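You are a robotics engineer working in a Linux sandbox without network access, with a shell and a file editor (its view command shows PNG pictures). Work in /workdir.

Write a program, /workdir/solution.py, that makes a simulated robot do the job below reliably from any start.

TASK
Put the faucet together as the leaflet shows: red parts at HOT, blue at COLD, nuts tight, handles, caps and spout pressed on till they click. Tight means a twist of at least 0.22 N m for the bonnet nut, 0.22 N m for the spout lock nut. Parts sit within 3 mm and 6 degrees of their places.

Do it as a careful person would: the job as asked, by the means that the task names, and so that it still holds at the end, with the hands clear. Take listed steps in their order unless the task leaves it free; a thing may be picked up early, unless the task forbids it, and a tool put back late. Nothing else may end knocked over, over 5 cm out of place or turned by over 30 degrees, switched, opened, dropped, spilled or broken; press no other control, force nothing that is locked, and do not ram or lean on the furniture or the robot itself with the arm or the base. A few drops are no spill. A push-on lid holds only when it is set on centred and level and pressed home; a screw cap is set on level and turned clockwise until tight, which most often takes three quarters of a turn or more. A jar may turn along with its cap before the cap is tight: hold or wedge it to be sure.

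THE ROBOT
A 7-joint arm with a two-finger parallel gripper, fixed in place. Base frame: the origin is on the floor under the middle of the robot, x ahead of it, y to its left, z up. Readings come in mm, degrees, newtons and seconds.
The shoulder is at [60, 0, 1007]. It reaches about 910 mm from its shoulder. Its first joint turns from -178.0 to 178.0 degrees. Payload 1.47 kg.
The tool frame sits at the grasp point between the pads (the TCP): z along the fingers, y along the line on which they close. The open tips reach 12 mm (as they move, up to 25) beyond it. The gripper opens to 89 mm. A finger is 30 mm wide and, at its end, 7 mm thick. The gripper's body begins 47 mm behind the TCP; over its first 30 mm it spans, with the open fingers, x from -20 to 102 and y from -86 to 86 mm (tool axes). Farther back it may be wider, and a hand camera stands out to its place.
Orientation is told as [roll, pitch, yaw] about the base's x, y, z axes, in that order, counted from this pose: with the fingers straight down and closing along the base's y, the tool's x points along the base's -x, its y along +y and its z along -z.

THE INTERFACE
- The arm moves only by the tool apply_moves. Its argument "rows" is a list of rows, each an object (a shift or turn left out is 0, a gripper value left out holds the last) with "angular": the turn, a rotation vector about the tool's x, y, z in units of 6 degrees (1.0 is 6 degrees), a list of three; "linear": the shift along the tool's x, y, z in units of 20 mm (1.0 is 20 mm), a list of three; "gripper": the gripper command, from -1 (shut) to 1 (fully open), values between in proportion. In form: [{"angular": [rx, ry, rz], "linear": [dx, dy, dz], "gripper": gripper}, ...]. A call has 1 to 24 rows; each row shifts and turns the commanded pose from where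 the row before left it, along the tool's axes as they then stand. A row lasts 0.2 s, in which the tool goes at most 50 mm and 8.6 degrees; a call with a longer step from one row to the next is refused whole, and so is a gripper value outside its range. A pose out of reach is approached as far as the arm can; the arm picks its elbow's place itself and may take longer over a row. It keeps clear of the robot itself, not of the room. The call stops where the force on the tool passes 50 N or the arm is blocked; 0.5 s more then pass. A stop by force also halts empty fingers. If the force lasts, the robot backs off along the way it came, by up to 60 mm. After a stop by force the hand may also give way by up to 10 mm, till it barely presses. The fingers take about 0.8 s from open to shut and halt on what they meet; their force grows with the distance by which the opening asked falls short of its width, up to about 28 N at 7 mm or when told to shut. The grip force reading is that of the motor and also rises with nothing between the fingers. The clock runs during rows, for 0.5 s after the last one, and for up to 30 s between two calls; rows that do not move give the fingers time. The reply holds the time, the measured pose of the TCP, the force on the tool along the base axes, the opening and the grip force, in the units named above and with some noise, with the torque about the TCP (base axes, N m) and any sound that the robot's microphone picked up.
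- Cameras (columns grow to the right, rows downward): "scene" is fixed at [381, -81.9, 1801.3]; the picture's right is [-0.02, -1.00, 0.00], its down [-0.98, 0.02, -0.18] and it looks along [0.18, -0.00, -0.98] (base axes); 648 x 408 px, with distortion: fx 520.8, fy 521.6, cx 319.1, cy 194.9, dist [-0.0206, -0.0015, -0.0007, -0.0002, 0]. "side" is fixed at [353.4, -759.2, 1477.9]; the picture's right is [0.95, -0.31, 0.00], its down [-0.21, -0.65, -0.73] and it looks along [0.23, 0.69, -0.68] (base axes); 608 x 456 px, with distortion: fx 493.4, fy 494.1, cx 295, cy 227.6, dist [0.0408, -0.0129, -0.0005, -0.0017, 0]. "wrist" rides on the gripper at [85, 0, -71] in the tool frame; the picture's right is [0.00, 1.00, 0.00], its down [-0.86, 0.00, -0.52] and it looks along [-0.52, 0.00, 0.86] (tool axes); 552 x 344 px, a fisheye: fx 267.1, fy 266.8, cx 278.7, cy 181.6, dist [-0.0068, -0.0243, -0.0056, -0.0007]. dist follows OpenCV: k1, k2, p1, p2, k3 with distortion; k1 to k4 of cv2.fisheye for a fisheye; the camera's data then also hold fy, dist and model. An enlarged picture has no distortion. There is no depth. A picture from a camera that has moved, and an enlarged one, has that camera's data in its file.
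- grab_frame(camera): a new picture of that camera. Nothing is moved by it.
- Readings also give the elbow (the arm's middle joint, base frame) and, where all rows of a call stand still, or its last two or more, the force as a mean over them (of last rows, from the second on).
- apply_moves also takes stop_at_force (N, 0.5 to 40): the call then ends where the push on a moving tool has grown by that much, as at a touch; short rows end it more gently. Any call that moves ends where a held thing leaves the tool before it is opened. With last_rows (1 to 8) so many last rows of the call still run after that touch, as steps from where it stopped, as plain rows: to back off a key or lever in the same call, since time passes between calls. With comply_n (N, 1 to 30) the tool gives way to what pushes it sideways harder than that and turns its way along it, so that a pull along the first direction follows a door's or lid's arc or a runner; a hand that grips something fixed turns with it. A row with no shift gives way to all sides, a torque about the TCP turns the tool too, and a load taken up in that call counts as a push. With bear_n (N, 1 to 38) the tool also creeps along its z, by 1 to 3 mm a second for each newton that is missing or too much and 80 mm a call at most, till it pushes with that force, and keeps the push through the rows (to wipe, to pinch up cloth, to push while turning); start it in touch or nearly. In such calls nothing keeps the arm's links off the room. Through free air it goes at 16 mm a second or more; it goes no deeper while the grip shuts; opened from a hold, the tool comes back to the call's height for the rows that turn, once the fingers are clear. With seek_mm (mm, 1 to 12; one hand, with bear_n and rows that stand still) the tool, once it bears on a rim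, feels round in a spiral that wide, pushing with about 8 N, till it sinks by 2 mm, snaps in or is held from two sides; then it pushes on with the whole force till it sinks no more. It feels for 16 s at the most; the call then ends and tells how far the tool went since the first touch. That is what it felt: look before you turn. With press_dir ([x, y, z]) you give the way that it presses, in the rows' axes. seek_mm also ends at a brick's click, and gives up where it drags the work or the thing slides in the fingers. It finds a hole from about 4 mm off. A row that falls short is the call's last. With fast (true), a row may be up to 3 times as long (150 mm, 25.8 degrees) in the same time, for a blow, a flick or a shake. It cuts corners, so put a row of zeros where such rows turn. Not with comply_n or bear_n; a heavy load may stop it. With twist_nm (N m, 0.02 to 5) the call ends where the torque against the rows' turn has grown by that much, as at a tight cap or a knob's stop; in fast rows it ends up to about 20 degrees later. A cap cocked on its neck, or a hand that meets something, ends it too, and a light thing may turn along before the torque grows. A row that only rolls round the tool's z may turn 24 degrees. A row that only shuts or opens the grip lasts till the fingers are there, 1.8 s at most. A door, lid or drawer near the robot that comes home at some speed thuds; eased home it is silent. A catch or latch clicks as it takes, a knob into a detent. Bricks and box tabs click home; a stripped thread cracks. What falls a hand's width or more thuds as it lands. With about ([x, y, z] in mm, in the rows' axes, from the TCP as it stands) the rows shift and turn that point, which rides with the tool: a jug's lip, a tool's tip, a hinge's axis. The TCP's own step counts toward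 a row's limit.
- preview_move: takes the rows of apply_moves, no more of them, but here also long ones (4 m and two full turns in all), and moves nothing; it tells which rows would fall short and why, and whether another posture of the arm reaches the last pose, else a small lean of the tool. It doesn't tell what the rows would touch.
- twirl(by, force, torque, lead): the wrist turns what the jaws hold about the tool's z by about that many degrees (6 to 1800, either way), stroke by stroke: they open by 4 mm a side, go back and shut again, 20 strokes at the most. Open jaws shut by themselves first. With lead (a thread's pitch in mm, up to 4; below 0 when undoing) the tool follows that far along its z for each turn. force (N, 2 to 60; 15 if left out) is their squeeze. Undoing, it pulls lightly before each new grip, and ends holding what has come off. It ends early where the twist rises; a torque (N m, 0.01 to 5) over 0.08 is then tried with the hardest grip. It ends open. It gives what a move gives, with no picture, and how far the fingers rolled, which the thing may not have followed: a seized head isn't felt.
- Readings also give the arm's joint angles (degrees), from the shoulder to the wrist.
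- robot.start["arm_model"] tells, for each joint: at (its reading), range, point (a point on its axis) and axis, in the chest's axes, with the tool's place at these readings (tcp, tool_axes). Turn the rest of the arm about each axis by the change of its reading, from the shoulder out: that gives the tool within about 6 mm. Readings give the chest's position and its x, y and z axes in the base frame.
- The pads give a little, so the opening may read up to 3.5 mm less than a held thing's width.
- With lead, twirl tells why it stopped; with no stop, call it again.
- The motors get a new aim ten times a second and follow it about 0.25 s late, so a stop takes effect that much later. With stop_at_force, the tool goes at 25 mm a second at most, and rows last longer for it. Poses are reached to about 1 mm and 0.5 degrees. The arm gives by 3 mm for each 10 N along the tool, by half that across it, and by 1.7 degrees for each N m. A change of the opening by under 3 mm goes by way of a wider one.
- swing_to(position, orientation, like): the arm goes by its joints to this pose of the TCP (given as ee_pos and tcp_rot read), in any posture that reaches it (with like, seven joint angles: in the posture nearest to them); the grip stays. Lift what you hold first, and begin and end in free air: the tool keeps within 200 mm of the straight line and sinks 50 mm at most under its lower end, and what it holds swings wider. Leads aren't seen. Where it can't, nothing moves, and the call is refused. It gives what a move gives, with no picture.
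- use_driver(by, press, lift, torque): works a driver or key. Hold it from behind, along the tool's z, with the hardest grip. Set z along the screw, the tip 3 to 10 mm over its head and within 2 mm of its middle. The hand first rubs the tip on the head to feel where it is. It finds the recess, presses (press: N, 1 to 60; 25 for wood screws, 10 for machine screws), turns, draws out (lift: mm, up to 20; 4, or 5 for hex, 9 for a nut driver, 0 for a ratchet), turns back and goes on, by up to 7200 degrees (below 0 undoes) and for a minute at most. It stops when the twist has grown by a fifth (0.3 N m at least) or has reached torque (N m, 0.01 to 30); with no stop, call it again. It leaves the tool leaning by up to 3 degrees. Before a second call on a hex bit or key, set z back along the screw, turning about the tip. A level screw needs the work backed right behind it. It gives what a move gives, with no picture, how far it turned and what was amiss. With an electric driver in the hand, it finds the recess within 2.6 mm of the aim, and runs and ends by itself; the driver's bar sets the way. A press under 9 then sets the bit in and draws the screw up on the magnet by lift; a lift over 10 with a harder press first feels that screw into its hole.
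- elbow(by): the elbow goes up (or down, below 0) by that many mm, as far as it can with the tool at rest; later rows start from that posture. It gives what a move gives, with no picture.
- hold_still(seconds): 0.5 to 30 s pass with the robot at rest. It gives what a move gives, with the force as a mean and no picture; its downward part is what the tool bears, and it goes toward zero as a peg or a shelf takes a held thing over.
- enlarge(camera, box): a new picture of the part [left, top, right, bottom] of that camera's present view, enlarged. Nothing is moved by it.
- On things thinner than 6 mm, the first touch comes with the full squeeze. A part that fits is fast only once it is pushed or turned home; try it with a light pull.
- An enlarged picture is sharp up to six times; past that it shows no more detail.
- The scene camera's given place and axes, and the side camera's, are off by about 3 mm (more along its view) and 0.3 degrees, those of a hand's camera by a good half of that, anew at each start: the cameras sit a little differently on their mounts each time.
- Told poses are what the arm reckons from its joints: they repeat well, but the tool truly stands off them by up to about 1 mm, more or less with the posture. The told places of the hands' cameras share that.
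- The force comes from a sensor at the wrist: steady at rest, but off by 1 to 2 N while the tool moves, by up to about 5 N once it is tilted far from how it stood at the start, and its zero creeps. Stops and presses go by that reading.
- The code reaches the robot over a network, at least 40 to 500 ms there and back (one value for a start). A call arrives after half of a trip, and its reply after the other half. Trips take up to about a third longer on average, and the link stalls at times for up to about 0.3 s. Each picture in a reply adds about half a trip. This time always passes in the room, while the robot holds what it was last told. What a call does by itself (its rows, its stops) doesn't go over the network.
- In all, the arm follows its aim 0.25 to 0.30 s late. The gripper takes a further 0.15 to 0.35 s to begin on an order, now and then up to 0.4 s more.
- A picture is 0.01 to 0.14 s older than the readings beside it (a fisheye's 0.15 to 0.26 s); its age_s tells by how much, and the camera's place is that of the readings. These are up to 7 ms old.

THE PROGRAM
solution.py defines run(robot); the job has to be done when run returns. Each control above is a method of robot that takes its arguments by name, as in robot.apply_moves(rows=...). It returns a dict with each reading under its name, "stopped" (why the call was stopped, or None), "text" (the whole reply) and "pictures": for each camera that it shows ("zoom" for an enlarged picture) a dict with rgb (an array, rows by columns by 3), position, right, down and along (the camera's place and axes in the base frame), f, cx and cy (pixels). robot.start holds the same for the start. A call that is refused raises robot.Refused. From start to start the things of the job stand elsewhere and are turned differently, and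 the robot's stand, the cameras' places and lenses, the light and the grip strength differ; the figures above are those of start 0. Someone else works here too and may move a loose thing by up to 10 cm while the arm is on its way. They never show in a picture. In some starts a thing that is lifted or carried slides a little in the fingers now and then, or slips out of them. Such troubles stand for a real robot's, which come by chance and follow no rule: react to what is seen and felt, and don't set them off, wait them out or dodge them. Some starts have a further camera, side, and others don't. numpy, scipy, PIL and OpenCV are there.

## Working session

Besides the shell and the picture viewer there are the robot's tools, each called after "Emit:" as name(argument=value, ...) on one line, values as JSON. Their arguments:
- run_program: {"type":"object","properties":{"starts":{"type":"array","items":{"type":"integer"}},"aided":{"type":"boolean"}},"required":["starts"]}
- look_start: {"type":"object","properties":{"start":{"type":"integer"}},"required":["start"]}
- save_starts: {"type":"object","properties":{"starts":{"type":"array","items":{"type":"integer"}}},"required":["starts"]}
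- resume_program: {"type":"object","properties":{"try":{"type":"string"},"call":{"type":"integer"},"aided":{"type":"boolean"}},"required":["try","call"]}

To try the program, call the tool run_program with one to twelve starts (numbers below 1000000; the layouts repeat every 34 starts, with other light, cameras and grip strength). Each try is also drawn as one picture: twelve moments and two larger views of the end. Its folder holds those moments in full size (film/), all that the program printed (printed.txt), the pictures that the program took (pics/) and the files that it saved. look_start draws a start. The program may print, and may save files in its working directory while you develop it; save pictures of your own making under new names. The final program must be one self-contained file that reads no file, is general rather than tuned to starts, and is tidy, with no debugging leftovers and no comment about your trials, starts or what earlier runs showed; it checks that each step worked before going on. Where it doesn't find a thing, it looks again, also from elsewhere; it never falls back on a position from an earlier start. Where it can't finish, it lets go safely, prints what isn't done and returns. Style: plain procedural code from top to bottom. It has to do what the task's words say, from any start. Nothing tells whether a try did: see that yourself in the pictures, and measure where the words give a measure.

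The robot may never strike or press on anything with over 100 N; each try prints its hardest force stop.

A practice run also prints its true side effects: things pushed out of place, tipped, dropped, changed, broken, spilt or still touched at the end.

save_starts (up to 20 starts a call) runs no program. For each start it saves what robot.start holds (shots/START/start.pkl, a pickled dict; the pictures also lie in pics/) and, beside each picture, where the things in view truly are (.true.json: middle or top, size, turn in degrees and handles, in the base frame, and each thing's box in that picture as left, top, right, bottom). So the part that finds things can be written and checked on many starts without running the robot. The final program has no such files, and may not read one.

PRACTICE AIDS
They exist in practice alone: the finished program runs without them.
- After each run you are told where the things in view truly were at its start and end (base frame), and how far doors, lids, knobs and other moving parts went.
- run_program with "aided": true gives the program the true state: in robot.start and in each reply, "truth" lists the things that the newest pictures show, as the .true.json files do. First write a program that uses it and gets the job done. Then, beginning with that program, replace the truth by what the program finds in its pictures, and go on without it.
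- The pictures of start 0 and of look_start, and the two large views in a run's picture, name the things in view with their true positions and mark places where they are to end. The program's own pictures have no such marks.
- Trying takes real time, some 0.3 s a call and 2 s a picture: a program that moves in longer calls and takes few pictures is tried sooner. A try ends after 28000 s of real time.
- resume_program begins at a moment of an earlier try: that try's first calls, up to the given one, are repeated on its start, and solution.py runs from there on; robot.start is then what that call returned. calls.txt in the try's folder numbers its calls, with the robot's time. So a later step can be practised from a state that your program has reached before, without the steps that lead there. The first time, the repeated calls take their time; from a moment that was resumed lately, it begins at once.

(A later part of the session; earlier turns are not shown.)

```bash
cd /workdir; cat src/c_see.py src/d_parts.py
```

```text
# ---------------------------------------------------------------- cameras

def view_of(picture, on_hand):
    """A picture with its camera in the deck's frame."""
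    eye = S.frame.T @ (picture["position"] - S.origin)
    axes = np.array([picture["right"], picture["down"], picture["along"]]) @ S.frame
    rgb = cv2.GaussianBlur(picture["rgb"].astype(np.float32), (0, 0), 0.8) * np.float32(S.balance if on_hand else 1)
    view = SimpleNamespace(
        rgb=rgb, eye=eye, axes=axes, hand=S.axes,
        focus=np.array([picture["f"], picture.get("fy", picture["f"])]), centre=np.array([picture["cx"], picture["cy"]]),
        model=picture.get("model"), dist=picture.get("dist"))
    return remounted(view, S.mount) if on_hand else view


def remounted(view, error):
    """A view of the hand's camera, shifted and turned by an error told in the tool's frame."""
    turn = Rotation.from_rotvec(view.hand @ error[3:6], degrees=True).as_matrix()
    return SimpleNamespace(**{**vars(view), "eye": view.eye + view.hand @ error[:3], "axes": view.axes @ turn.T})


def project(view, points):
    local = (points - view.eye) @ view.axes.T
    flat = local[..., :2] / np.maximum(local[..., 2:], 1e-3)
    radius = np.linalg.norm(flat, axis=-1, keepdims=True) + 1e-9
    if view.model == "fisheye":
        angle = np.arctan(radius)
        flat = flat / radius * angle * np.polyval([*view.dist[::-1], 1], angle ** 2)
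    elif view.model:
        flat = flat * np.polyval([view.dist[1], view.dist[0], 1], np.minimum(radius, 1.2) ** 2)
    return flat * view.focus + view.centre


def sample(image, pixels):
    """The image's values at these pixels, zero outside of it."""
    pixels = np.clip(pixels, -9, 9999).astype(np.float32)
    grid = pixels.reshape(-1, pixels.shape[-2], 2)
    return cv2.remap(image, grid, None, cv2.INTER_LINEAR).reshape(*pixels.shape[:-1], -1)


def in_picture(view, pixels):
    return ((pixels > 2) & (pixels < np.array(view.rgb.shape[1::-1]) - 3)).all(axis=-1)


def grab(camera):
    return view_of(S.robot.grab_frame(camera=camera)["pictures"][camera], camera == "wrist")


def zoom(points):
    """An enlarged picture of the hand's camera that shows these points."""
    pixels = project(S.lens, (np.asarray(points) - S.tcp) @ S.axes)
    low, high = pixels.min(axis=0), pixels.max(axis=0)
    size = np.array(S.lens.rgb.shape[1::-1])
    middle, half = np.clip((low + high) / 2, 30, size - 30), np.maximum((high - low) / 2 + 4, 30)
    box = np.r_[np.maximum(middle - half, 0), np.minimum(middle + half, size)]
    reply = S.robot.enlarge(camera="wrist", box=[int(side) for side in box])
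    return view_of(reply["pictures"]["zoom"], True)


def around(place, radius):
    """Points on the outline of a ball, as the hand's camera sees it."""
    return place + radius * np.vstack([S.axes @ S.lens.axes[:2].T @ [a, b] for a, b in ((1, 0), (-1, 0), (0, 1), (0, -1))])


def rays_to(eye, points):
    """Points on the first stretch of the way from each of these points to the camera."""
    return points[:, None] + np.linspace(5, 140, 46)[:, None] * unit(eye - points)[:, None]


def in_sight(eye, points, things):
    """Which points are not hidden by these solids."""
    return distances(rays_to(eye, points).reshape(-1, 3), things).reshape(len(points), -1).min(axis=1) > 1.5


def past_fingers(eye, points):
    """Which points are not hidden by the fingers."""
    x, y, z = np.moveaxis((rays_to(eye, points) - S.tcp) @ S.axes, -1, 0)
    aside = np.abs(y) - S.opening / 2
    return ~((np.abs(x) < 17) & (aside > -0.7) & (aside < 18) & (z < tip_reach(S.opening) + 2)).any(axis=1)


def look_at(place, distance, turn=0.0, slant=0.0, screens=None):
    """Brings the hand's camera to look at a place, `slant` off the vertical from the side `turn` if it can."""
    things, balls = solids(), hand_balls(WIDE_OPEN)
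    wanted = about("z", outward(place) + turn) @ about("y", slant) @ -UP
    options = []
    for side, lean in product(range(-120, 121, 20), range(-12, 63, 6)):
        axes = hand_axes(outward(place) + side, lean)
        sight = axes @ about("y", -18) @ UP
        pose = make_pose(place - distance * sight - axes @ S.lens.eye, outward(place) + side, lean)
        options.append((np.linalg.norm(sight - wanted) + abs(side - turn) / 600, pose, place - distance * sight))
    for _, pose, eye in sorted(options, key=lambda option: option[0]):
        if reachable(pose) and room(pose, balls, things) > 20 and \
                (screens is None or in_sight(eye, place[None], screens)[0]) and plan_route(S.pose, pose, WIDE_OPEN):
            travel(pose, WIDE_OPEN)
            return
    raise Trouble("no place to look from")


# ---------------------------------------------------------------- fitting outlines to edges

def circle(centre, radius, start=0, end=360, count=36):
    """Points of a level circle, each with its tangent."""
    angles = np.radians(start + (end - start) * (np.arange(count) + 0.5) / count)
    spokes = np.c_[np.cos(angles), np.sin(angles), 0 * angles]
    return np.c_[centre + radius * spokes, np.cross(UP, spokes)]


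def line(start, end, count=10):
    points = np.linspace(start, end, count + 2)[1:-1]
    return np.c_[points, np.tile(unit(np.subtract(end, start)), (count, 1))]


def placed(outline, origin, axes):
    return np.c_[outline[:, :3] @ axes.T + origin, outline[:, 3:] @ axes.T]


def find_edges(view, outline, reach):
    """The strongest edges within `reach` of an outline: pixels, and normals in mm a pixel (zero if none)."""
    pixels = project(view, outline[:, :3])
    along = unit(project(view, outline[:, :3] + 0.1 * outline[:, 3:]) - pixels)
    normals = along[:, ::-1] * [1, -1]
    scale = view.focus[0] / np.mean((outline[:, :3] - view.eye) @ view.axes[2])
    half = int(np.clip(2 * reach * scale, 4, 120))
    offsets = np.arange(-half, half + 1) / 2
    probes = pixels[:, None] + offsets[:, None] * normals[:, None]
    colours = np.sqrt(sample(view.rgb, probes) * 255 + 200)
    slope = np.linalg.norm(colours[:, 2:] - colours[:, :-2], axis=2)
    best = (slope * (1 - 0.5 * np.abs(offsets[1:-1]) / offsets[-1])).argmax(axis=1)
    inner = np.clip(best, 1, slope.shape[1] - 2)
    before, peak, after = (slope[np.arange(len(best)), inner + step] for step in (-1, 0, 1))
    offset = offsets[inner + 1] + 0.25 * np.clip((before - after) / np.minimum(before - 2 * peak + after, -1e-6), -2, 2)
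    good = in_picture(view, probes).all(axis=1) & (peak > 2.5) & (best == inner)
    return pixels + offset[:, None] * normals, normals / scale * good[:, None]


def fit(model, start, reaches, spread):
    """Fits a model, which gives (view, outline) pairs for its values, to the pictures' edges.

    `spread` tells how far each value may be expected to be from its start. Gives the values
    and the share of the outlines' points that lie on an edge.
    """
    start = values = np.array(start, float)
    for reach in reaches:
        edges = [find_edges(view, outline, reach) for view, outline in model(values)]

        def misses(values):
            return np.concatenate([((project(view, outline[:, :3]) - pixels) * normals).sum(axis=1)
                                   for (view, outline), (pixels, normals) in zip(model(values), edges)])

        def costs(values):
            soft = reach / 5
            miss = misses(values) / soft
            return np.r_[np.sign(miss) * np.sqrt(np.log1p(miss ** 2)), 2 * (values - start) / spread]

        values = least_squares(costs, values, max_nfev=8).x
    pixel = np.concatenate([np.linalg.norm(normals, axis=1) for _, normals in edges])
    return values, np.mean((np.abs(misses(values)) < 0.3 + 0.9 * pixel) & (pixel > 0))


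def edge_field(view, place, blur):
    """The way the edges run at each pixel, as a doubled angle that weighs 1 on clear edges."""
    scale = view.focus[0] / ((place - view.eye) @ view.axes[2])
    colours = cv2.GaussianBlur(np.sqrt(view.rgb * 255 + 200), (0, 0), max(0.5 * blur * scale, 0.3))
    dy, dx = (slope * scale * blur for slope in np.gradient(colours, axis=(0, 1)))
    strength = (dx * dx + dy * dy).sum(axis=2) + 30
    field = np.dstack([(dy * dy - dx * dx).sum(axis=2), -2 * (dx * dy).sum(axis=2)]) / strength[..., None]
    return cv2.GaussianBlur(field.astype(np.float32), (0, 0), max(0.5 * blur * scale, 0.3))


def match(view, field, outline, shifts):
    """How well an outline lies on the edges for each of these shifts of it."""
    pixels = project(view, outline[:, :3])
    x, y = unit(project(view, outline[:, :3] + 0.1 * outline[:, 3:]) - pixels).T
    found = sample(field, project(view, shifts.reshape(-1, 1, 3) + outline[:, :3]))
    return (found * np.c_[x * x - y * y, 2 * x * y]).sum(axis=2).mean(axis=1).reshape(shifts.shape[:-1])


# ---------------------------------------------------------------- the deck

def shades(colours):
    """How red, blue and white colours are."""
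    red, green, blue = np.moveaxis(colours, -1, 0)
    total = red + green + blue + 30
    return (red - 1.5 * green) / total, (blue - red) / total, colours.min(axis=-1) / (colours.max(axis=-1) + 40)


def level_grid(xs, ys, height):
    x, y = np.meshgrid(xs, ys, indexing="ij")
    return np.stack([x, y, np.full(x.shape, height)], axis=-1)


def deck_top():
    """Points on the plain white of the deck."""
    return level_grid(np.linspace(-22, 46, 5), [-134, -60, -45, 45, 60, 134], DECK).reshape(-1, 3)


def spot_deck(view, middle, span):
    """The deck's place and turn from a red and a blue label on a white top, or None."""
    grid = level_grid(middle[0] + np.arange(-span, span, 2.0), middle[1] + np.arange(-span, span, 2.0), DECK)
    red, blue, _ = shades(sample(view.rgb, project(view, grid)))
    labels = []
    for mask in (red > 0.1, blue > 0.04):
        count, blobs, stats, _ = cv2.connectedComponentsWithStats(mask.astype(np.uint8))
        labels.append([grid[blobs == k].mean(axis=0) for k in range(1, count) if 20 < stats[k, 4] < 400])
    beside = level_grid(np.linspace(-30, 40, 5), [-175, -160, 160, 175], DECK).reshape(-1, 3)
    best, best_score = None, 0.12
    for hot, cold in product(*labels):
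        misfit = abs(np.linalg.norm(hot - cold) - 203)
        if misfit < 14:
            turn = bearing(hot - cold) - 90
            origin = (hot + cold) / 2 + about("z", turn) @ [35, 0, -DECK]
            on, off = (shades(sample(view.rgb, project(view, origin + points @ about("z", turn).T)))[2]
                       for points in (deck_top(), beside))
            score = np.percentile(on, 20) - np.median(off) - misfit / 200
            if score > best_score:
                best, best_score = (origin, turn), score
    return best


def deck_outline():
    corners = [(-39.8, -15), (-30, -15), (-30, 15), (-39.8, 15)]
    lines = [line([-41.8, -80, DECK], [-41.8, 80, DECK], 24), line([54.2, -140, DECK], [54.2, 140, DECK], 30),
             circle([*ROD_HOLE, DECK], 3.65, count=12), circle([*MIDDLE, 858], 6.55, count=16)]
    for _, y in (HOT, COLD):
        lines += [line([a[0], y + a[1], DECK], [b[0], y + b[1], DECK], 6) for a, b in zip(corners, corners[1:] + corners)]
        lines += [line([-42, 141.9 * np.sign(y), DECK], [54, 141.9 * np.sign(y), DECK], 14), circle([0, y, 822], 10.4, count=20)]
    return np.vstack(lines)


def search_deck():
    """Looks for the deck with the fixed cameras, and then with the hand's from several sides."""
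    fixed = [camera for camera in ("scene", "side") if camera in S.robot.start["pictures"]]
    for direction in (None, 0, 50, -50, 100, -100):
        if direction is not None:
            swing(make_pose(S.shoulder + about("z", direction) @ [330, 0, 130], direction, 40))
        for camera in fixed + ["wrist"]:
            found = spot_deck(grab(camera), S.shoulder + [200, 0, 0], 800)
            if found:
                return found
    raise Trouble("the deck was not found")


def measure_deck():
    """Finds the deck, makes it the frame, and learns how the hand's camera sits."""
    move_frame(*search_deck())
    centre = np.array([0, 0, DECK])
    swing(make_pose(np.array([-150, 0, 1080.0]), outward(centre), 10))
    outline, views = deck_outline(), []
    for turn, slant, distance in ((0, 0, 330), (-80, 20, 270), (80, 20, 270)):
        look_at(centre + [-25, 0, 0], distance, turn, slant)
        if not views:
            found = spot_deck(grab("wrist"), centre, 220)
            if not found:
                raise Trouble("the deck was not found again from near by")
            move_frame(*found)
        views.append(zoom(np.vstack([outline[:, :3] + shift for shift in ([9, 9, 0], [-9, -9, 0])])))

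    def model(values):
        deck = placed(outline, np.r_[values[6:8], 0], about("z", values[8]))
        return [(remounted(view, values), deck) for view in views]

    field, shifts = edge_field(views[0], centre, 1.5), level_grid(*[np.arange(-14, 15, 1.5)] * 2, 0)
    scores = {turn: match(views[0], field, placed(outline, 0, about("z", turn)), shifts) for turn in np.arange(-7, 7.1, 0.7)}
    turn = max(scores, key=lambda turn: scores[turn].max())
    start = np.r_[np.zeros(6), shifts.reshape(-1, 3)[scores[turn].argmax(), :2], turn]
    values, share = fit(model, start, (5, 3, 2, 1), np.array([2, 2, 2, 0.3, 0.3, 0.3, 9, 9, 3]))
    if share < 0.5:
        raise Trouble("the deck could not be measured")
    white = np.median(sample(views[0].rgb, project(views[0], deck_top())), axis=0)
    S.mount, S.balance = values[:6], white.mean() / white
    move_frame(values[6:8], values[8])


def begin(robot):
    S.robot, S.origin, S.frame, S.mount, S.balance = robot, np.zeros(3), np.eye(3), np.zeros(6), np.ones(3)
    S.loose, S.fitted, S.stands, S.rack_holes, S.way_out = [], [], [], np.zeros((0, 3)), []
    S.held, S.clicked = None, False
    note(robot.hold_still(seconds=0.5))
    S.lens = grab("wrist")
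    S.lens.eye, S.lens.axes = (S.lens.eye - S.tcp) @ S.axes, S.lens.axes @ S.axes


# ---------------------------------------------------------------- the parts

def kind(count, width, low, high, rise, bulk, rims, walls=(), lowest=None, period=None):
    """A kind of part; heights count from its foot.

    width: what the fingers close on. low, high: the span in which the finger tips may
    end, and lowest: the same if it is only set down on the table. rise: the middle of the
    grip over the tips. period: the turn after which it looks the same, if it is not round. bulk: (radius,
    top) of columns that enclose it. rims: (radius, height, arc) of the circles that show,
    the arc being 1 for the side near the camera, -1 for the far side and 0 for all round.
    walls: (radius, bottom, top) of the cylinders whose sides show.
    """
    return SimpleNamespace(count=count, width=width, low=low, high=high, rise=rise, bulk=bulk, rims=rims,
                           walls=walls, lowest=lowest or low, period=period)


KINDS = {
    "ring": kind(3, 54, 1.0, 4.6, 3, [(27, 8)], [(14.85, 8, 0), (26.7, 7.8, -1), (26.75, 0.2, 1)]),
    "cartridge": kind(2, 8, 36, 48, 11, [(9, 32), (4, 62)],
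                      [(8.7, 31.8, 0), (2.8, 62, 0), (8.75, 24, 1), (8.75, 6, 1)], [(4, 36, 60)]),
    "bonnet nut": kind(2, 35, 5, 13, 7, [(18, 22)], [(5, 21.8, 0), (17.6, 20.6, 0)]),
    "lock nut": kind(1, 35, 2, 7.5, 4, [(18, 12)], [(14.55, 12, 0), (17.6, 12, -1)]),
    "bell": kind(2, 44.5, 14, 24, 9, [(26, 7), (22.5, 35)], [(5.3, 35, 0), (22, 34.3, 0)]),
    "collar": kind(1, 44.5, 8, 14, 6, [(26, 7), (22.5, 22)], [(9.3, 22, 0), (22, 21.4, 0)]),
    "handle": kind(2, 43.2, 5, 8.5, 11, [(28.5, 23), (12, 26)], [(5.15, 26, 0), (10.5, 26, 0)],
                   lowest=1.5, period=90),
    "cap": kind(2, 17.6, 7.5, 11, 3, [(9, 14)], [(8.65, 12.85, -1), (8.75, 6, 1)], lowest=1.5),
    "rod": kind(1, 15, 103, 114, 8, [(7.5, 122)], [(6.7, 122, 0)], [(7.5, 108, 120), (3, 2, 50), (3, 56, 100)]),
    "spout": kind(1, 21, 0, 0, 0, [], [], [(14, 2, 58)], period=360),
}

# The rims and walls of what the parts are put on; heights count from the deck.
MATES = {
    "valve": ([(10.4, 24, 0), (13.6, 23.8, -1)], []),
    "post": ([(6.55, 60, 0)], [(8.5, 36, 56)]),
    "stem": ([(2.8, 62, 0)], [(4, 46, 60)]),
    "hub": ([(5.15, 74, 0), (10.5, 74, 0)], []),
    "hole": ([(3.65, 0, 0)], []),
}

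# (shade, radius, height) of circles on each kind of part; "own" is red or blue.
LOOKS = {
    "ring": [("dark", 18, 8), ("dark", 24, 8), ("lit", 3, 0)],
    "cartridge": [("own", 6.6, 32), ("metal", 1.2, 62)],
    "bonnet nut": [("gold", 11, 22), ("dark", 2.2, 22)],
    "lock nut": [("pale", 16.2, 12), ("not pale", 4, 0)],
    "bell": [("pale", 9, 35), ("pale", 16, 35), ("dark", 2.2, 35)],
    "collar": [("pale", 15, 22), ("not pale", 6, 22)],
    "handle": [("pale", 7.8, 26)],
    "cap": [("own", 6, 14), ("own", 1.5, 14)],
}


def make_part(name, foot, turn=0.0, colour=None):
    return SimpleNamespace(kind=name, colour=colour, foot=np.array(foot, float), axes=about("z", turn))


def moved(part, origin, axes):
    """The part as it is told in a frame in which its present frame has this origin and these axes."""
    return SimpleNamespace(**{**vars(part), "foot": origin + axes @ part.foot, "axes": axes @ part.axes})


def spout_curve(angles):
    """Points on the middle line of the spout's bend, from its foot; 0 is over the socket."""
    angles = np.radians(angles)
    return np.c_[45 * np.cos(angles) - 45, 0 * angles, 78 + 45 * np.sin(angles)]


def balls_of(part):
    """A part as balls [x, y, z, radius]."""
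    if part.kind == "spout":
        balls = np.vstack([np.linspace([0, 0, 8, 14], [0, 0, 70, 14], 5), np.c_[spout_curve(np.arange(0, 181, 15)), [11] * 13]])
    else:
        balls = np.vstack([np.c_[circle([0, 0, height], radius - 3, count=10)[:, :3], [3] * 10]
                           for radius, top in KINDS[part.kind].bulk
                           for height in np.linspace(3, top - 3, int(top / 16) + 2)])
    return np.c_[part.foot + balls[:, :3] @ part.axes.T, balls[:, 3]]


def tube(points, radius, eye):
    """The two sides of a tube along these points as seen from `eye`, but for where it is seen end on."""
    across = np.cross(unit(np.gradient(points, axis=0)), unit(points - eye))
    sides = [points + sign * unit(across) * np.reshape(radius, (-1, 1)) for sign in (1, -1)]
    return np.vstack([np.c_[side, unit(np.gradient(side, axis=0))][np.linalg.norm(across, axis=1) > 0.35] for side in sides])


def outline_of(part, eye=None):
    """The edges that a part shows to a camera at `eye`; without one, the rims that show from any side."""
    rims, walls = MATES.get(part.kind) or (KINDS[part.kind].rims, KINDS[part.kind].walls)
    if eye is None:
        lines = [circle([0, 0, height], radius, count=24) for radius, height, arc in rims if arc <= 0]
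        return placed(np.vstack(lines), part.foot, part.axes)
    eye = (eye - part.foot) @ part.axes
    lines = []
    for radius, height, arc in rims:
        middle, half = bearing(eye) + 180 * (arc < 0), 80 if arc else 180
        lines.append(circle([0, 0, height], radius, middle - half, middle + half, 20 if arc else 36))
    lines += [tube(np.linspace([0, 0, low], [0, 0, top], 8), radius, eye) for radius, low, top in walls]
    if part.kind == "handle":
        arm = np.array([[14, 0, 17.5], [16.5, 0, 17.5], [19, 0, 17.5], [21.5, 0, 17.5], [24, 0, 17.5]])
        lines += [tube(arm @ about("z", turn).T, [3.3, 3.5, 4.0, 4.9, 5.4], eye) for turn in (0, 90, 180, 270)]
    if part.kind == "spout":
        lines += [tube(spout_curve(np.linspace(0, 170, 24)), 10.5, eye), circle([0, 0, 64], 11.3, -70, 70, 16)]
    return placed(np.vstack(lines), part.foot, part.axes)
```

```bash
cd /workdir; cat src/da_find.py src/db_steps.py src/e_grasp.py
```

```text
# ---------------------------------------------------------------- finding the parts

def shade_masks(view):
    red, green, blue = np.moveaxis(view.rgb, -1, 0)
    total = red + green + blue + 30
    light = view.rgb.mean(axis=2) / np.percentile(view.rgb.mean(axis=2), 80)
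    pale = (np.ptp(view.rgb, axis=2) < 0.1 * total) & (light > 0.25)
    masks = {"dark": light < 0.4, "lit": light > 0.35, "pale": pale, "not pale": ~pale,
             "gold": green - blue > 0.165 * total, "metal": pale | (green - blue > 0.12 * total),
             "red": (red - 1.5 * green > 0.18 * total) & (green - blue < 0.13 * total), "blue": blue - red > 0.1 * total}
    return {shade: mask.astype(np.float32) for shade, mask in masks.items()}


def nudged(part, shift, turn, pivot):
    """The part turned by a rotation vector about a pivot, and shifted."""
    rotation = Rotation.from_rotvec(turn, degrees=True).as_matrix()
    return moved(part, pivot + shift - rotation @ pivot, rotation)


def refine(part, view, outline, spread=None, reaches=(2.5, 1.2), axes=np.eye(3), pivot=None):
    """The part, moved so that its outline fits a picture, and how well it fits.

    `spread` tells how far it may be off along and about the axes; without it, the part stands on a level.
    """
    spread = np.array(spread or (6, 6, 0, 0, 0, 15 if KINDS[part.kind].period else 0))
    freedom = np.eye(6)[spread > 0]
    own = placed(outline, -part.foot @ part.axes, part.axes.T)

    def fitted(values):
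        shift, turn = (values @ freedom).reshape(2, 3) @ axes.T
        return nudged(part, shift, turn, part.foot if pivot is None else pivot)

    def model(values):
        there = fitted(values)
        return [(view, placed(own, there.foot, there.axes))]

    values, share = fit(model, np.zeros(len(freedom)), reaches, freedom @ spread)
    return fitted(values), share


def fit_score(part, view, field):
    return match(view, field, outline_of(part, view.eye), np.zeros((1, 3)))[0]


def spot(view, feet, names):
    """The parts of these kinds that seem to stand at some of these places; each has a score."""
    masks, field = shade_masks(view), edge_field(view, feet.mean(axis=0), 1.2)
    found = []
    for name in names:
        for colour in ("red", "blue") if LOOKS[name][0][0] == "own" else (None,):
            places = feet
            for shade, radius, height in LOOKS[name]:
                if len(places):
                    probes = places[:, None] + circle([0, 0, height], radius, count=8)[:, :3]
                    share = sample(masks[shade.replace("own", str(colour))], project(view, probes)).mean(axis=(1, 2))
                    places = places[share > (0.45 if name == "cartridge" else 0.7)]
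            if not len(places):
                continue
            places, middle = places[:30000], places.mean(axis=0)
            scores = match(view, field, outline_of(make_part(name, middle)), places - middle)
            for _ in range(KINDS[name].count + 2):
                if scores.max() < 0.3:
                    break
                foot = places[scores.argmax()]
                scores[np.linalg.norm(places - foot, axis=1) < 15] = 0
                options = [make_part(name, foot, turn, colour) for turn in (range(0, 90, 5) if name == "handle" else [0])]
                part = max(options, key=lambda option: fit_score(option, view, field))
                part, share = refine(part, view, outline_of(part, view.eye))
                part.score = (share + fit_score(part, view, field)) / 2
                found.append(part)
    return found


def table_places(middle, span, step=2.0, height=TABLE):
    feet = level_grid(*[np.arange(-span, span, step) + at for at in middle[:2]], height).reshape(-1, 3)
    return feet[(feet[:, 0] > -290) & (feet[:, 0] < 250) & (np.abs(feet[:, 1]) < 350)]


def standing_places(middle, span):
    """Places about a middle at which a part can stand: on the table, on the deck and in the rack."""
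    on_deck = level_grid(np.arange(-42, 55, 2.0), np.arange(-142, 143, 2.0), DECK).reshape(-1, 3)
    feet = np.vstack([table_places(middle, span), on_deck])
    feet = np.vstack([feet[distances(feet + 6 * UP, solids(S.loose)) > 5], S.rack_holes])
    return feet[np.abs(feet - middle)[:, :2].max(axis=1) < span]


def stand_outline(part, eye):
    """The edges of the lift rod in its rack, or of the spout on its peg."""
    if part.kind == "spout":
        return np.vstack([outline_of(part, eye), circle(part.foot, 23.9, -125, 125, 40)])
    corners = np.array([(18.5, -22, 18), (-128, -22, 18), (-128, 22, 18), (18.5, 22, 18)])
    rack = [line(a, b) for a, b in zip(corners, corners[1:])] + [circle([x, 0, 18], 9.3, count=20) for x in (-50, -105)]
    return placed(np.vstack(rack + [circle([0, 0, 122], 6.7, count=30)]), part.foot, part.axes)


def find_stands(sights):
    """Finds the lift rod in its rack and the spout on its peg."""
    found = []
    for name, height in (("rod", 744), ("spout", 748)):
        options = []
        for middle, view in sights:
            feet, part = table_places(middle, 140, 2.5, height), make_part(name, [*middle[:2], height])
            scores = match(view, edge_field(view, middle, 1.5), stand_outline(part, view.eye), feet - part.foot)
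            options.append((scores.max(), feet[scores.argmax()], view))
        score, foot, view = max(options, key=lambda option: option[0])
        if score < 0.4:
            return False
        part = make_part(name, foot)
        found.append(refine(part, view, stand_outline(part, view.eye))[0])
    rod, spout = found
    x, y, _ = rod.foot
    S.stands = [block(x - 130, x + 19, y - 22.5, y + 22.5, 763), block(x - 17, x + 18, y - 17, y + 17, 791),
                column(spout.foot, 24, 748), column(spout.foot, 9, 771)]
    S.rack_holes, S.loose = rod.foot + [[-50, 0, 0], [-105, 0, 0]], found
    return True


def still_wanted():
    """The kind and colour of each small part that is not fitted yet."""
    return [(step.kind, step.colour) for step in STEPS[len(S.fitted):] if step.kind in LOOKS]


def sort_out(found):
    """Takes the best of the finds as the loose parts; gives what is still missing."""
    missing, chosen = still_wanted(), []
    for part in sorted(found, key=lambda part: -part.score):
        clear = all(np.linalg.norm((part.foot - other.foot)[:2]) > KINDS[part.kind].bulk[0][0] + KINDS[other.kind].bulk[0][0] - 9
                    for other in chosen)
        if part.score > 0.55 and clear and (part.kind, part.colour) in missing:
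            missing.remove((part.kind, part.colour))
            chosen.append(part)
    S.loose = [part for part in S.loose if part.kind not in LOOKS] + chosen
    return missing


def survey():
    """Looks the table over from above until all the parts are found, also from other sides."""
    rounds = (((60, 250), (-150, 215), (-150, 0), (-150, -215), (50, -250)),
              ((170, -280), (-60, -270), (-220, -110), (-40, 0), (-220, 110), (-60, 270), (170, 280)))
    names, sights, found, searched = {name for name, _ in still_wanted()}, [], [], 0
    for middles in rounds:
        for x, y in middles:
            middle = np.array([x, y, TABLE + 20])
            look_at(middle, 350)
            sights.append((middle, zoom(around(middle, 150))))
        if S.stands or find_stands(sights):
            for middle, view in sights[searched:]:
                found += spot(view, standing_places(middle, 190), sorted(names))
            searched = len(sights)
            if not sort_out(found):
                return
    if not S.stands:
        raise Trouble("the lift rod or the spout was not found")


# ---------------------------------------------------------------- the leaflet

def step(name, place, mate, entry, seat, colour=None, tight=None, clicks=False):
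    """A part's way onto the faucet; heights are those of its foot.

    entry: where it first meets its mate. seat: where it comes to rest. tight: where a nut
    ends when it is screwed home.
    """
    return SimpleNamespace(kind=name, colour=colour, place=place, mate=mate, entry=entry, seat=seat, tight=tight,
                           clicks=clicks, title=" ".join(filter(None, (colour, name, PLACE_NAMES[place]))))


PLACE_NAMES = {HOT: "at HOT", COLD: "at COLD", MIDDLE: "on the middle post", ROD_HOLE: "in its hole"}
STEPS = [
    step("ring", HOT, "valve", 822, DECK),
    step("ring", MIDDLE, "post", 822, DECK),
    step("ring", COLD, "valve", 822, DECK),
    step("cartridge", HOT, "valve", 822, DECK, "red"),
    step("cartridge", COLD, "valve", 822, DECK, "blue"),
    step("bonnet nut", HOT, "stem", 842, 816.8, tight=812),
    step("bonnet nut", COLD, "stem", 842, 816.8, tight=812),
    step("lock nut", MIDDLE, "post", 822, 815, tight=806),
    step("bell", HOT, "stem", 835, 806),
    step("bell", COLD, "stem", 835, 806),
    step("collar", MIDDLE, "post", 840, 806),
    step("handle", HOT, "stem", 860, 846, clicks=True),
    step("handle", COLD, "stem", 860, 846, clicks=True),
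    step("cap", HOT, "hub", 872, 867, "red", clicks=True),
    step("cap", COLD, "hub", 872, 867, "blue", clicks=True),
    step("rod", ROD_HOLE, "hole", DECK, 752),
    step("spout", MIDDLE, "post", 858, 828, clicks=True),
]


# ---------------------------------------------------------------- choosing a grasp

def grasp_pose(part, way):
    """The pose in which the fingers hold an upright part in this way; or None.

    The way tells the hand's heading from the part's own, its lean, how far off the pads'
    middle the part is, and how high over the part's foot the finger tips end.
    """
    spec, heading = KINDS[part.kind], bearing(part.axes[:, 0]) + way.turn
    axes = hand_axes(heading, way.lean)
    if part.kind == "spout":
        touch = part.foot + part.axes @ spout_curve([20 + way.lean])[0]
        return make_pose(touch - axes @ [0, 0, tip_reach(way.width) - 16], heading, way.lean)
    edge = way.side - spec.rise * np.tan(np.radians(way.lean))
    height = way.low + (16 + edge * np.sign(way.lean)) * abs(np.sin(np.radians(way.lean)))
    if height > spec.high or abs(edge) > 11:
        return None
    return make_pose(part.foot + height * UP - axes @ [edge, 0, tip_reach(way.width)], heading, way.lean)


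def ways_to_hold(part, for_seat, fine):
    spec = KINDS[part.kind]
    turns, sides = np.arange(0, 360, 7.5 if fine else 15), (0, -5, 5, -9, 9) if fine else (0, -8, 8)
    leans = range(-30, 56, 6) if fine else (0, 12, -12, 22, -22, 32, 42, 52)
    if part.kind == "handle":
        turns, sides, leans = range(45, 405, 90 if for_seat else 45), (0,), range(-24, 25 if for_seat else 49, 6)
    if part.kind == "spout":
        turns, sides, leans = (0,), (0,), range(24, 56, 6)
    for turn, lean, side in product(turns, leans, sides):
        by_arm_ends = part.kind == "handle" and turn % 90 == 0
        yield SimpleNamespace(turn=turn, lean=lean, side=side, width=56 if by_arm_ends else spec.width,
                              low=spec.low if for_seat else spec.lowest)


def in_hand(part, pose):
    """The part in the tool's frame, for the hand at a pose."""
    axes = hand_axes(*pose[3:])
    return moved(part, -axes.T @ pose[:3], axes.T)


def holding_pose(held, foot, heading):
    """The pose that stands a held part upright with its foot at a place."""
    lean = np.degrees(np.arctan2(held.axes[0, 2], -held.axes[2, 2]))
    return make_pose(foot - hand_axes(heading, lean) @ held.foot, heading, lean)


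def lane_is_free(pose, lane, balls, things, gap):
    """Whether the hand keeps a gap on its way from a pose along a lane, whose end must be well clear."""
    return reachable(pose) and reachable(shifted(pose, lane)) and all(
        room(shifted(pose, share * lane), balls, things) > gap + 8 * (share == 1) for share in (0, 1, 0.15, 0.3, 0.5, 0.75))


def grasps(part, for_seat, without=()):
    """The ways to take a part that have room, the better ones first; each has its lane and its opening."""
    things = solids([part, *without], over=part.foot[2] + 1)
    rise = {"spout": 48, "rod": 68}.get(part.kind, max(68 - KINDS[part.kind].low, 40))
    for slack, gap, trim in ((14, 5, 0), (8, 1.5, 0), (6, 0.8, 4)):
        options = [(way, grasp_pose(part, way)) for way in ways_to_hold(part, for_seat, fine=trim > 0)]
        options = [(way, pose) for way, pose in options if pose is not None and reachable(pose)]
        options.sort(key=lambda option: abs(option[0].lean) / 4 + abs(option[0].side) / 2
                     + abs(option[1][3] - outward(option[1])) / 100 + abs(option[1][3] - S.pose[3]) / 300)
        hands = {width: hand_balls(width + slack, trim) for width in {way.width for way, _ in options}}
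        for way, pose in options:
            balls, along = hands[way.width], hand_axes(*pose[3:])[:, 2]
            if room(pose, balls, things) < gap:
                continue
            lanes = [(rise * UP, balls)]
            if way.lean and part.kind not in ("rod", "spout"):
                lanes.append((along * rise / along[2], np.vstack([balls, balls_of(in_hand(part, pose))])))
            for lane, bulk in lanes:
                if lane_is_free(pose, lane, bulk, things, gap):
                    yield SimpleNamespace(**vars(way), pose=pose, lane=lane, opening=way.width + slack)
                    break


def seat_heading(held, width, foot, rise, liked):
    """The heading, near the liked one from outward, in which the hand can lower a held part onto a place; or None."""
    period, things = KINDS[held.kind].period, solids(over=foot[2] + 1)
    headings = outward(foot) + liked + np.arange(0, 360, 15)
    if period:
        lean = holding_pose(held, foot, 0)[4]
        headings = np.arange(0, 360, period) - bearing(hand_axes(0, lean) @ held.axes[:, 0])
    poses = sorted((holding_pose(held, foot, heading) for heading in headings),
                   key=lambda pose: abs(pose[3] - outward(pose) - liked))
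    for gap, trim in ((2.5, 0), (0.5, 4)):
        balls = hand_balls(width + 8, trim)
        for pose in poses:
            if lane_is_free(pose, rise * UP, balls, things, gap):
                return pose[3]
    return None


def mate_top(step):
    return np.r_[step.place, DECK + MATES[step.mate][0][0][1]]


def seat_of(step):
    """Where the foot of a step's part comes to rest, and how far over that it is clear of its mate."""
    return np.r_[step.place, step.seat], mate_top(step)[2] + 14 - step.seat


def choose_grasp(part, step=None):
    """A grasp that the hand can get to, and that will also do for a step's seat if one is given; or None."""
    will_seat, blocked = {}, 0
    for grasp in grasps(part, for_seat=step is not None):
        if step:
            key = grasp.lean, grasp.side
            if key not in will_seat:
                will_seat[key] = seat_heading(in_hand(part, grasp.pose), grasp.width, *seat_of(step), 0) is not None
            if not will_seat[key]:
                continue
        if plan_route(S.pose, shifted(grasp.pose, grasp.lane), grasp.opening):
            return grasp
        blocked += 1
        if blocked > 8:
            break
    return None
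```

```bash
cd /workdir; cat src/f_handle.py src/g_run.py; cat dev/hooks.py dev/tipper.py dev/build.py dev/show.py
```

```text
# ---------------------------------------------------------------- taking and setting down

def held_part():
    """The held part where it is now."""
    return moved(S.held, S.tcp, S.axes)


def picture_of(*parts, margin=12):
    return zoom(np.vstack([around(ball[:3], margin + ball[3]) for part in parts for ball in balls_of(part)]))


def search_near(part, view, outline, span):
    """The part shifted on its level to where its outline matches a picture best."""
    shifts = level_grid(*[np.arange(-span, span + 0.1, 1.0)] * 2, 0).reshape(-1, 3)
    scores = match(view, edge_field(view, part.foot, 0.8), outline, shifts) - np.linalg.norm(shifts, axis=1) / 200
    shift = shifts[scores.argmax()]
    return moved(part, shift, np.eye(3)), placed(outline, shift, np.eye(3))


def look_closely(part):
    """Measures anew where a loose part stands."""
    screens, top = solids([part]), part.foot + balls_of(moved(part, -part.foot, np.eye(3)))[:, 2].max() * UP
    if in_sight(S.tcp + S.axes @ S.lens.eye, circle(top, 6, count=8)[:, :3], screens).mean() < 0.7:
        look_at(top, 200, screens=screens)
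    view = picture_of(part, margin=16)
    outline = stand_outline(part, view.eye) if part.kind == "spout" else outline_of(part, view.eye)
    outline = outline[in_sight(view.eye, outline[:, :3], solids([part], over=part.foot[2] + 5)) & past_fingers(view.eye, outline[:, :3])]
    if len(outline) < 15:
        raise Trouble(f"the {part.kind} is hidden")
    seen, outline = search_near(part, view, outline, 5)
    seen, share = refine(seen, view, outline, reaches=(1.5, 0.8))
    if share < 0.55:
        raise Trouble(f"the {part.kind} is not where it was")
    part.foot, part.axes = seen.foot, seen.axes


def check_hold():
    if abs(S.opening - S.width) > 4:
        raise Trouble(f"the {S.held.kind} is not in the fingers")


def pick(part, grasp):
    """Takes a loose part and lifts it as far as its neighbours ask for."""
    travel(shifted(grasp.pose, grasp.lane), grasp.opening)
    look_closely(part)
    pose = grasp_pose(part, grasp)
    hover = shifted(pose, grasp.lane)
    if np.linalg.norm(hover[:3] - S.tcp) > 12:
        travel(hover, grasp.opening)
    S.way_out = [hover]
    if not (follow([hover, shifted(pose, 4 * unit(grasp.lane))], 5, 0, stop_at_force=5)
            and follow([pose], 3, 0, stop_at_force=5)) and np.linalg.norm(pose[:3] - S.tcp) > 2:
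        raise Trouble(f"something is in the way of the {part.kind}")
    pose = S.pose
    set_grip(0)
    S.held, S.width = in_hand(part, pose), grasp.width
    S.held.foot[1] = 0
    S.loose = [other for other in S.loose if other is not part]
    check_hold()
    balls, things = np.vstack([hand_balls(S.width), balls_of(S.held)]), solids()
    lifts = [shifted(pose, share * grasp.lane) for share in np.linspace(0.2, 1, 9)]
    lift = next((lift for lift in lifts if lift[2] > clear_height(lift, balls, things, 8)), lifts[-1])
    if not follow([lift], 5, 0, stop_at_force=12):
        raise Trouble(f"the {part.kind} could not be lifted")
    S.way_out = []


def let_go(rise):
    """Opens the fingers and takes them up and away."""
    set_grip(max(S.width, S.opening) + 8)
    S.held = None
    follow([shifted(S.pose, rise * UP)], 12)
    S.way_out = []


def measure_hold(view):
    """Measures how the held part sits in the fingers."""
    part, pads = held_part(), S.tcp + (tip_reach(S.width) - KINDS[S.held.kind].rise) * S.axes[:, 2]
    outline = outline_of(part, view.eye)
    outline = outline[past_fingers(view.eye, outline[:, :3])]
    seen, share = refine(part, view, outline, (1.5, 1.5, 1, 0, 2, 0), (2.5, 1), S.axes, pads)
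    if share < 0.5:
        raise Trouble(f"the {part.kind} has shifted in the fingers")
    S.held = moved(seen, -S.axes.T @ S.tcp, S.axes.T)


def measure_mate(step, view):
    """Where the thing is that the held part goes on."""
    mate = make_part(step.mate, [*step.place, DECK])
    outline = outline_of(mate, view.eye)
    screens = np.float32(solids_of(held_part()))
    outline = outline[in_sight(view.eye, outline[:, :3], screens) & past_fingers(view.eye, outline[:, :3])]
    if len(outline) > 15:
        seen, share = refine(mate, view, outline, (1.5, 1.5, 0, 0, 0, 0), (1.8, 0.8))
        if share > 0.6 and np.linalg.norm(seen.foot - mate.foot) < 3:
            return seen.foot[:2]
    return mate.foot[:2]


def settle(pose):
    """Comes down the last bit to a pose in small steps, which take out the miss that is left."""
    follow([np.r_[pose[:2], S.pose[2], pose[3:]], shifted(pose, 3 * UP)], 5, 0, stop_at_force=5)
    for height in (1.5, 0.7, 0):
        miss = pose[:2] - S.tcp[:2]
        if np.hypot(*miss) < 0.3:
            break
        follow([np.r_[S.tcp[:2] + 0.8 * miss, pose[2] + height, pose[3:]]], rest=0)


def lower(height, force, pace=3):
    """Lowers the held part's foot to a height, or until it meets that force; gives how high over it it ends."""
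    follow([shifted(S.pose, (height - 5 - held_part().foot[2]) * UP)], pace, 0, stop_at_force=force)
    check_hold()
    return held_part().foot[2] - height


def feel_for_seat():
    note(S.robot.apply_moves(rows=[{}] * 4, bear_n=9, seek_mm=4, press_dir=(-S.axes[2]).tolist()))
    follow([shifted(S.pose, 3 * UP)])


def put_on(step):
    """Sets the held part on its seat, and presses it till it clicks if it should; gives where it is."""
    seat, rise = seat_of(step)
    heading = seat_heading(S.held, S.width, seat, rise, S.pose[3] - outward(S.pose))
    if heading is None:
        raise Trouble(f"no room to put the {step.kind} on")
    travel(holding_pose(S.held, seat + rise * UP, heading))
    for _ in range(3):
        check_hold()
        view = zoom(np.vstack([around(ball[:3], 9) for ball in balls_of(held_part())] + [around(mate_top(step), 16)]))
        measure_hold(view)
        place = measure_mate(step, view)
        S.way_out, S.clicked = [holding_pose(S.held, np.r_[place, step.seat + rise], heading)], False
        settle(holding_pose(S.held, np.r_[place, step.entry + 1.5], heading))
        gap = lower(step.seat, 4)
        for effort in (lambda: lower(step.seat, 11, 1), feel_for_seat, lambda: lower(step.seat, 16, 1)):
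            if not (S.clicked if step.clicks else gap < 2):
                effort()
                gap = lower(step.seat, 3, 1)
        if gap < 2.5 and (S.clicked or not step.clicks):
            return place
        follow(S.way_out, 5, stop_at_force=12)
    raise Trouble(f"the {step.kind} did not go on")


def tighten(step, place):
    """Screws a nut that rests on its thread down until it is tight."""
    nut = make_part(step.kind, np.r_[place, step.seat])
    way = SimpleNamespace(turn=outward(nut.foot), lean=0, side=0, width=S.width, low=KINDS[step.kind].low)
    while not reachable(grasp_pose(nut, way)):
        way.lean += 1
    pose = grasp_pose(nut, way)
    follow([np.r_[pose[:2], S.pose[2], pose[3:]]], opening=S.width + 14)
    S.way_out = [S.pose]
    settle(pose)
    for _ in range(6):
        reply = note(S.robot.twirl(by=1800, force=30, torque=0.33, lead=1.5))
        if reply["stopped"]:
            break
    follow([shifted(S.pose, 50 * UP)], 12)
    S.way_out = []
    if "rose to the torque" not in str(reply["stopped"]):
        raise Trouble(f"the {step.kind} did not get tight")


def seated_part(step, place):
    """The step's part as it is seen on its seat, or None."""
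    part = make_part(step.kind, np.r_[place, step.tight or step.seat], colour=step.colour)
    view = picture_of(part)
    outline = outline_of(part, view.eye)
    outline = outline[past_fingers(view.eye, outline[:, :3]) & in_sight(view.eye, outline[:, :3], solids(over=part.foot[2] + 9))]
    return refine(part, view, outline, (0.6, 0.6, 3, 0, 0, 5 if KINDS[step.kind].period else 0))


def free_spots(part):
    """Places on the table with much room about them, the handier ones first."""
    spots = level_grid(np.arange(-205, -95, 10.0), np.arange(-270, 271, 10.0), TABLE).reshape(-1, 3)
    free = np.minimum(sideways(*spots[:, :2].T, solids()).min(axis=1) - KINDS[part.kind].bulk[0][0], 35)
    order = np.argsort(np.linalg.norm(spots - part.foot, axis=1) / 40 - free)
    return spots[order[free[order] > 6]]


def set_down():
    """Stands the held part on a free spot of the table."""
    for spot_ in free_spots(held_part())[:60]:
        heading = seat_heading(S.held, S.width, spot_, 30, S.pose[3] - outward(S.pose))
        if heading is not None:
            travel(holding_pose(S.held, spot_ + 25 * UP, heading))
            lower(TABLE, 3)
            part = held_part()
            S.loose.append(make_part(part.kind, [*part.foot[:2], TABLE], bearing(part.axes[:, 0]), part.colour))
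            let_go(66)
            return
    raise Trouble("no free spot on the table")


def fetch(step):
    """Takes a part for a step, by way of a free spot if it cannot be held well where it stands."""
    for _ in range(3):
        options = [part for part in S.loose if (part.kind, part.colour) == (step.kind, step.colour)]
        options.sort(key=lambda part: np.linalg.norm(part.foot[:2] - step.place))
        if not options:
            raise Trouble(f"the {step.kind} was not found")
        for aim, part in product((step, None), options):
            grasp = choose_grasp(part, aim)
            if grasp:
                break
        else:
            break
        pick(part, grasp)
        if aim:
            return
        set_down()
    raise Trouble(f"there is no room to take the {step.kind}")


def install(step):
    fetch(step)
    place = put_on(step)
    let_go(45)
    if step.tight:
        tighten(step, place)
    seen, share = seated_part(step, place)
    S.fitted.append(make_part(step.kind, np.r_[place, step.tight or step.seat], colour=step.colour))


def back_off():
    """Gets the hand empty and into free air after a step went wrong."""
    note(S.robot.hold_still(seconds=1.0))
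    if S.held and abs(S.opening - S.width) < 4:
        if S.way_out:
            follow(S.way_out, 5, stop_at_force=12)
        set_down()
    elif S.way_out:
        follow(S.way_out, 8)
    else:
        follow([np.r_[S.pose[:2], max(S.pose[2], TABLE + 100), S.pose[3:]]], 12)
    S.held, S.way_out = None, []


# ---------------------------------------------------------------- the job

def run(robot):
    begin(robot)
    measure_deck()
    survey()
    for step in STEPS:
        for _ in range(4):
            try:
                install(step)
                break
            except Trouble as trouble:
                print(f"{step.title}: {trouble}")
                back_off()
                survey()
        else:
            return
    travel(make_pose(np.array([-170, 0, 1020.0]), outward(np.zeros(3)), 0))
import time as _time, pickle as _pickle, traceback as _tb
np.set_printoptions(suppress=True, linewidth=220, precision=1)
_L = SimpleNamespace(f=None, t0=_time.time(), n=0, fits=[], depth=0, calls=0)
def _log(*a):
    if _L.f is None: _L.f = open('log.txt', 'w')
    print(f"{S.reply['clock']:6.0f}" if hasattr(S,'reply') else '', ' '*_L.depth, *a, file=_L.f, flush=True)
def _wrap(name, before=None, after=None):
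    if name not in globals(): return
    f = globals()[name]
    def g(*a, **k):
        memo = before(*a, **k) if before else None
        try: r = f(*a, **k)
        except Exception as e:
            if not getattr(e, 'logged', 0): _log('!!', name, type(e).__name__, e, '| pose', S.pose, 'open', S.opening); e.logged = 1
            raise
        if after: after(r, memo, *a, **k)
        return r
    globals()[name] = g
def _extra(r):
    keys = ['clock','ee_pos','tcp_rot','ft_force','mean force','ft_torque','opening','finger_force','joint angles','chest','elbow','joints allow','stops so far']
    return [l[:150] for l in r['text'].split('\n') if not any(l.startswith(k) for k in keys)]
def _note(r, m, reply):
    _L.calls += 1
    if reply is getattr(_L, 'last', None): return
    _L.last = reply
    e = [x for x in _extra(reply) if 'changed by as much as was asked' not in x]
    if e: _log('   ~', e, 'F', S.frame.T @ reply['ft_force'], 'open', S.opening, 'pose', S.pose)
_wrap('note', after=_note)
def _refine(r, m, part, view, outline, *a, **k):
    import inspect
    who = inspect.stack()[2].function
    if who in ('spot',): return
    seen, share = r
    ax = k.get('axes', a[2] if len(a) > 2 else np.eye(3))
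    rot = Rotation.from_matrix(seen.axes @ part.axes.T).as_rotvec(degrees=True) @ ax
    _L.n += 1
    _log('   fit', _L.n, who, part.kind, 'at', seen.foot, 'd', (seen.foot - part.foot) @ ax, 'rot', rot, 'share %.2f' % share, 'n', len(outline))
    im = np.clip(view.rgb, 0, 255).astype(np.uint8).copy()
    own = placed(placed(outline, -part.foot @ part.axes, part.axes.T), seen.foot, seen.axes)
    for u in project(view, own[:, :3]):
        if np.abs(u).max() < 4000: cv2.circle(im, (int(round(u[0]*8)), int(round(u[1]*8))), 10, (0, 255, 0), -1, cv2.LINE_AA, 3)
    cv2.imwrite(f'fit{_L.n:03d}.jpg', im[..., ::-1])
    _L.fits.append(dict(n=_L.n, who=who, part=part, seen=seen, share=share, view=SimpleNamespace(**{**vars(view), 'rgb': cv2.imencode('.png', np.clip(view.rgb + .5, 0, 255).astype(np.uint8))[1]}), tcp=S.tcp, axes=S.axes, opening=S.opening))
_wrap('refine', after=_refine)
_wrap('install', before=lambda step, *a: _log('== STEP', step.title, 'real', round(_time.time() - _L.t0), 'calls', _L.calls))
_wrap('survey', after=lambda r, m, *a, **k: _log('survey', [(p.kind, p.foot.round().astype(int).tolist(), round(float(getattr(p, 'score', 0)), 2)) for p in S.loose]))
_wrap('pick', before=lambda p, g: _log(' pick', p.kind, p.foot, 'pose', g.pose, 'side', g.side, 'slack', round(g.opening - g.width)),
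      after=lambda r, m, p, g: _log(' picked open', S.opening, 'grip', S.reply['finger_force'], 'held', S.held.foot, 'j', S.reply['joint angles']))
_wrap('settle', after=lambda r, m, pose: _log('  settle miss', S.pose - pose, 'pose', pose))
_wrap('lower', after=lambda r, m, h, f, *a: _log('  lower', f, 'gap %.1f' % r, 'F', S.frame.T @ S.reply['ft_force'], 'xy', held_part().foot[:2], 'click' if S.clicked else ''))
_wrap('measure_deck', after=lambda r, m: _log('deck', S.origin, round(bearing(S.frame[:, 0]), 1), 'shoulder', S.shoulder, 'mount', S.mount.round(2).tolist()))
_run = run
def run(robot):
    try: _run(robot)
    except Exception as e:
        _log('CRASH', _tb.format_exc()[-900:]); print('CRASH', repr(e))
    _log('END real', round(_time.time() - _L.t0), 'calls', _L.calls, 'fitted', len(S.fitted))
    _pickle.dump(dict(fits=_L.fits, origin=S.origin, frame=S.frame), open('fits.pkl', 'wb'))
def _pack(v): return SimpleNamespace(**{**vars(v), 'rgb': cv2.imencode('.png', np.clip(v.rgb + .5, 0, 255).astype(np.uint8))[1]})
def _truth():
    T = {}
    for c in ('scene', 'side'):
        if c in S.robot.start['pictures']:
            for t in S.robot.grab_frame(camera=c).get('truth', []): T[(t['name'], tuple(t['centre']))] = dict(t, at=S.frame.T @ (np.array(t['centre']) - S.origin))
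    return list(T.values())
def _run(robot):
    begin(robot); measure_deck(); survey(); rng = np.random.default_rng(int(abs(S.origin[1]))); seen = set(); shots = []
    for part in sorted([p for p in S.loose if p.kind != 'ring'], key=lambda p: (p.kind in ('rod', 'spout'), p.foot[0])):
        try:
            gs = [g for g, _ in zip(grasps(part, False), range(150)) if plan_route(S.pose, shifted(g.pose, g.lane), g.opening)] if part.kind in ('rod', 'spout') else \
                [g for g, _ in zip(grasps(part, False), range(300))]
            g = min(gs, key=lambda g: g.lean + abs(g.pose[3] - outward(g.pose)) / 30)
            pick(part, g)
            second = part.kind in seen; seen.add(part.kind)
            balls = np.vstack([hand_balls(S.width + 20), balls_of(S.held)]); best = []
            for s in free_spots(part)[:200:4]:
                for h in (-60, -30, 0, 30, 60):
                    p = make_pose(s + [15, 0, 0], outward(s) + h, 62 if part.kind != 'spout' else 10); p[2] = clear_height(p, balls, solids(), 6)
                    wr = p[:3] - 247 * hand_axes(*p[3:])[:, 2] - S.shoulder
                    if reachable(p) and np.hypot(*wr[:2]) > 270: best.append((p[2] + rng.random() * 5, p))
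            p = min(best, key=lambda b: b[0])[1]; p[2] += 35 * second
            travel(p); hp = held_part(); set_grip(S.width + 20); S.held = None
            follow([shifted(S.pose, [0, 0, 90])]); note(robot.hold_still(seconds=1))
            S.loose.append(make_part('bell', [*(hp.foot + 12 * hp.axes[:, 2])[:2], TABLE])); _log('dropped', part.kind, hp.foot, S.reply['joint angles'])
        except (Trouble, ValueError) as e:
            _log('trouble', part.kind, e); S.held = None; S.way_out = []; follow([shifted(S.pose, [0, 0, 90])])
    S.loose = []
    for x, y in ((60, 250), (-150, 215), (-150, 0), (-150, -215), (50, -250)):
        m = np.array([x, y, 760.]); look_at(m, 350); shots.append(('survey', m, _pack(zoom(around(m, 150)))))
    T = _truth()
    for t in T:
        _log('T', t['name'], t['at'], t['tilt'], t['foot_top_z'])
        if t['tilt'] > 8 and t['at'][2] > 700:
            for turn, slant in ((0, 0), (70, 40)):
                try: look_at(t['at'], 190, turn, slant); shots.append((t['name'], t['at'], _pack(zoom(around(t['at'], 75 if t['name'] in ('lift rod', 'faucet spout') else 42)))))
                except Trouble as e: _log(e)
    _pickle.dump(dict(shots=shots, truth=T, stands=S.stands, shoulder=S.shoulder), open('tipped.pkl', 'wb'))
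import glob,sys
s=''.join(open(f).read().rstrip('\n')+'\n\n\n' for f in sorted(glob.glob('/workdir/src/*.py'))).rstrip('\n')+'\n'
for h in sys.argv[1:]: s+='\n\n'+open(f'/workdir/dev/{h}.py').read()
open('/workdir/solution.py','w').write(s); compile(s,'s','exec'); print(len(s.split('\n')),'lines')
import sys,glob,re
d=sorted(glob.glob(f'/workdir/runs/{sys.argv[1]}'))[0]; a=float(sys.argv[2]) if len(sys.argv)>2 else 0; b=float(sys.argv[3]) if len(sys.argv)>3 else 1e9
pat=sys.argv[4] if len(sys.argv)>4 else '.'
for l in open(d+'/log.txt'):
    try: t=float(l.split()[0])
    except Exception: pass
    if a<=t<=b and re.search(pat,l): print(re.sub(r' +',' ',l.rstrip()).replace('[ ','[')[:230].replace('; the commanded pose is now the measured one',''))
```

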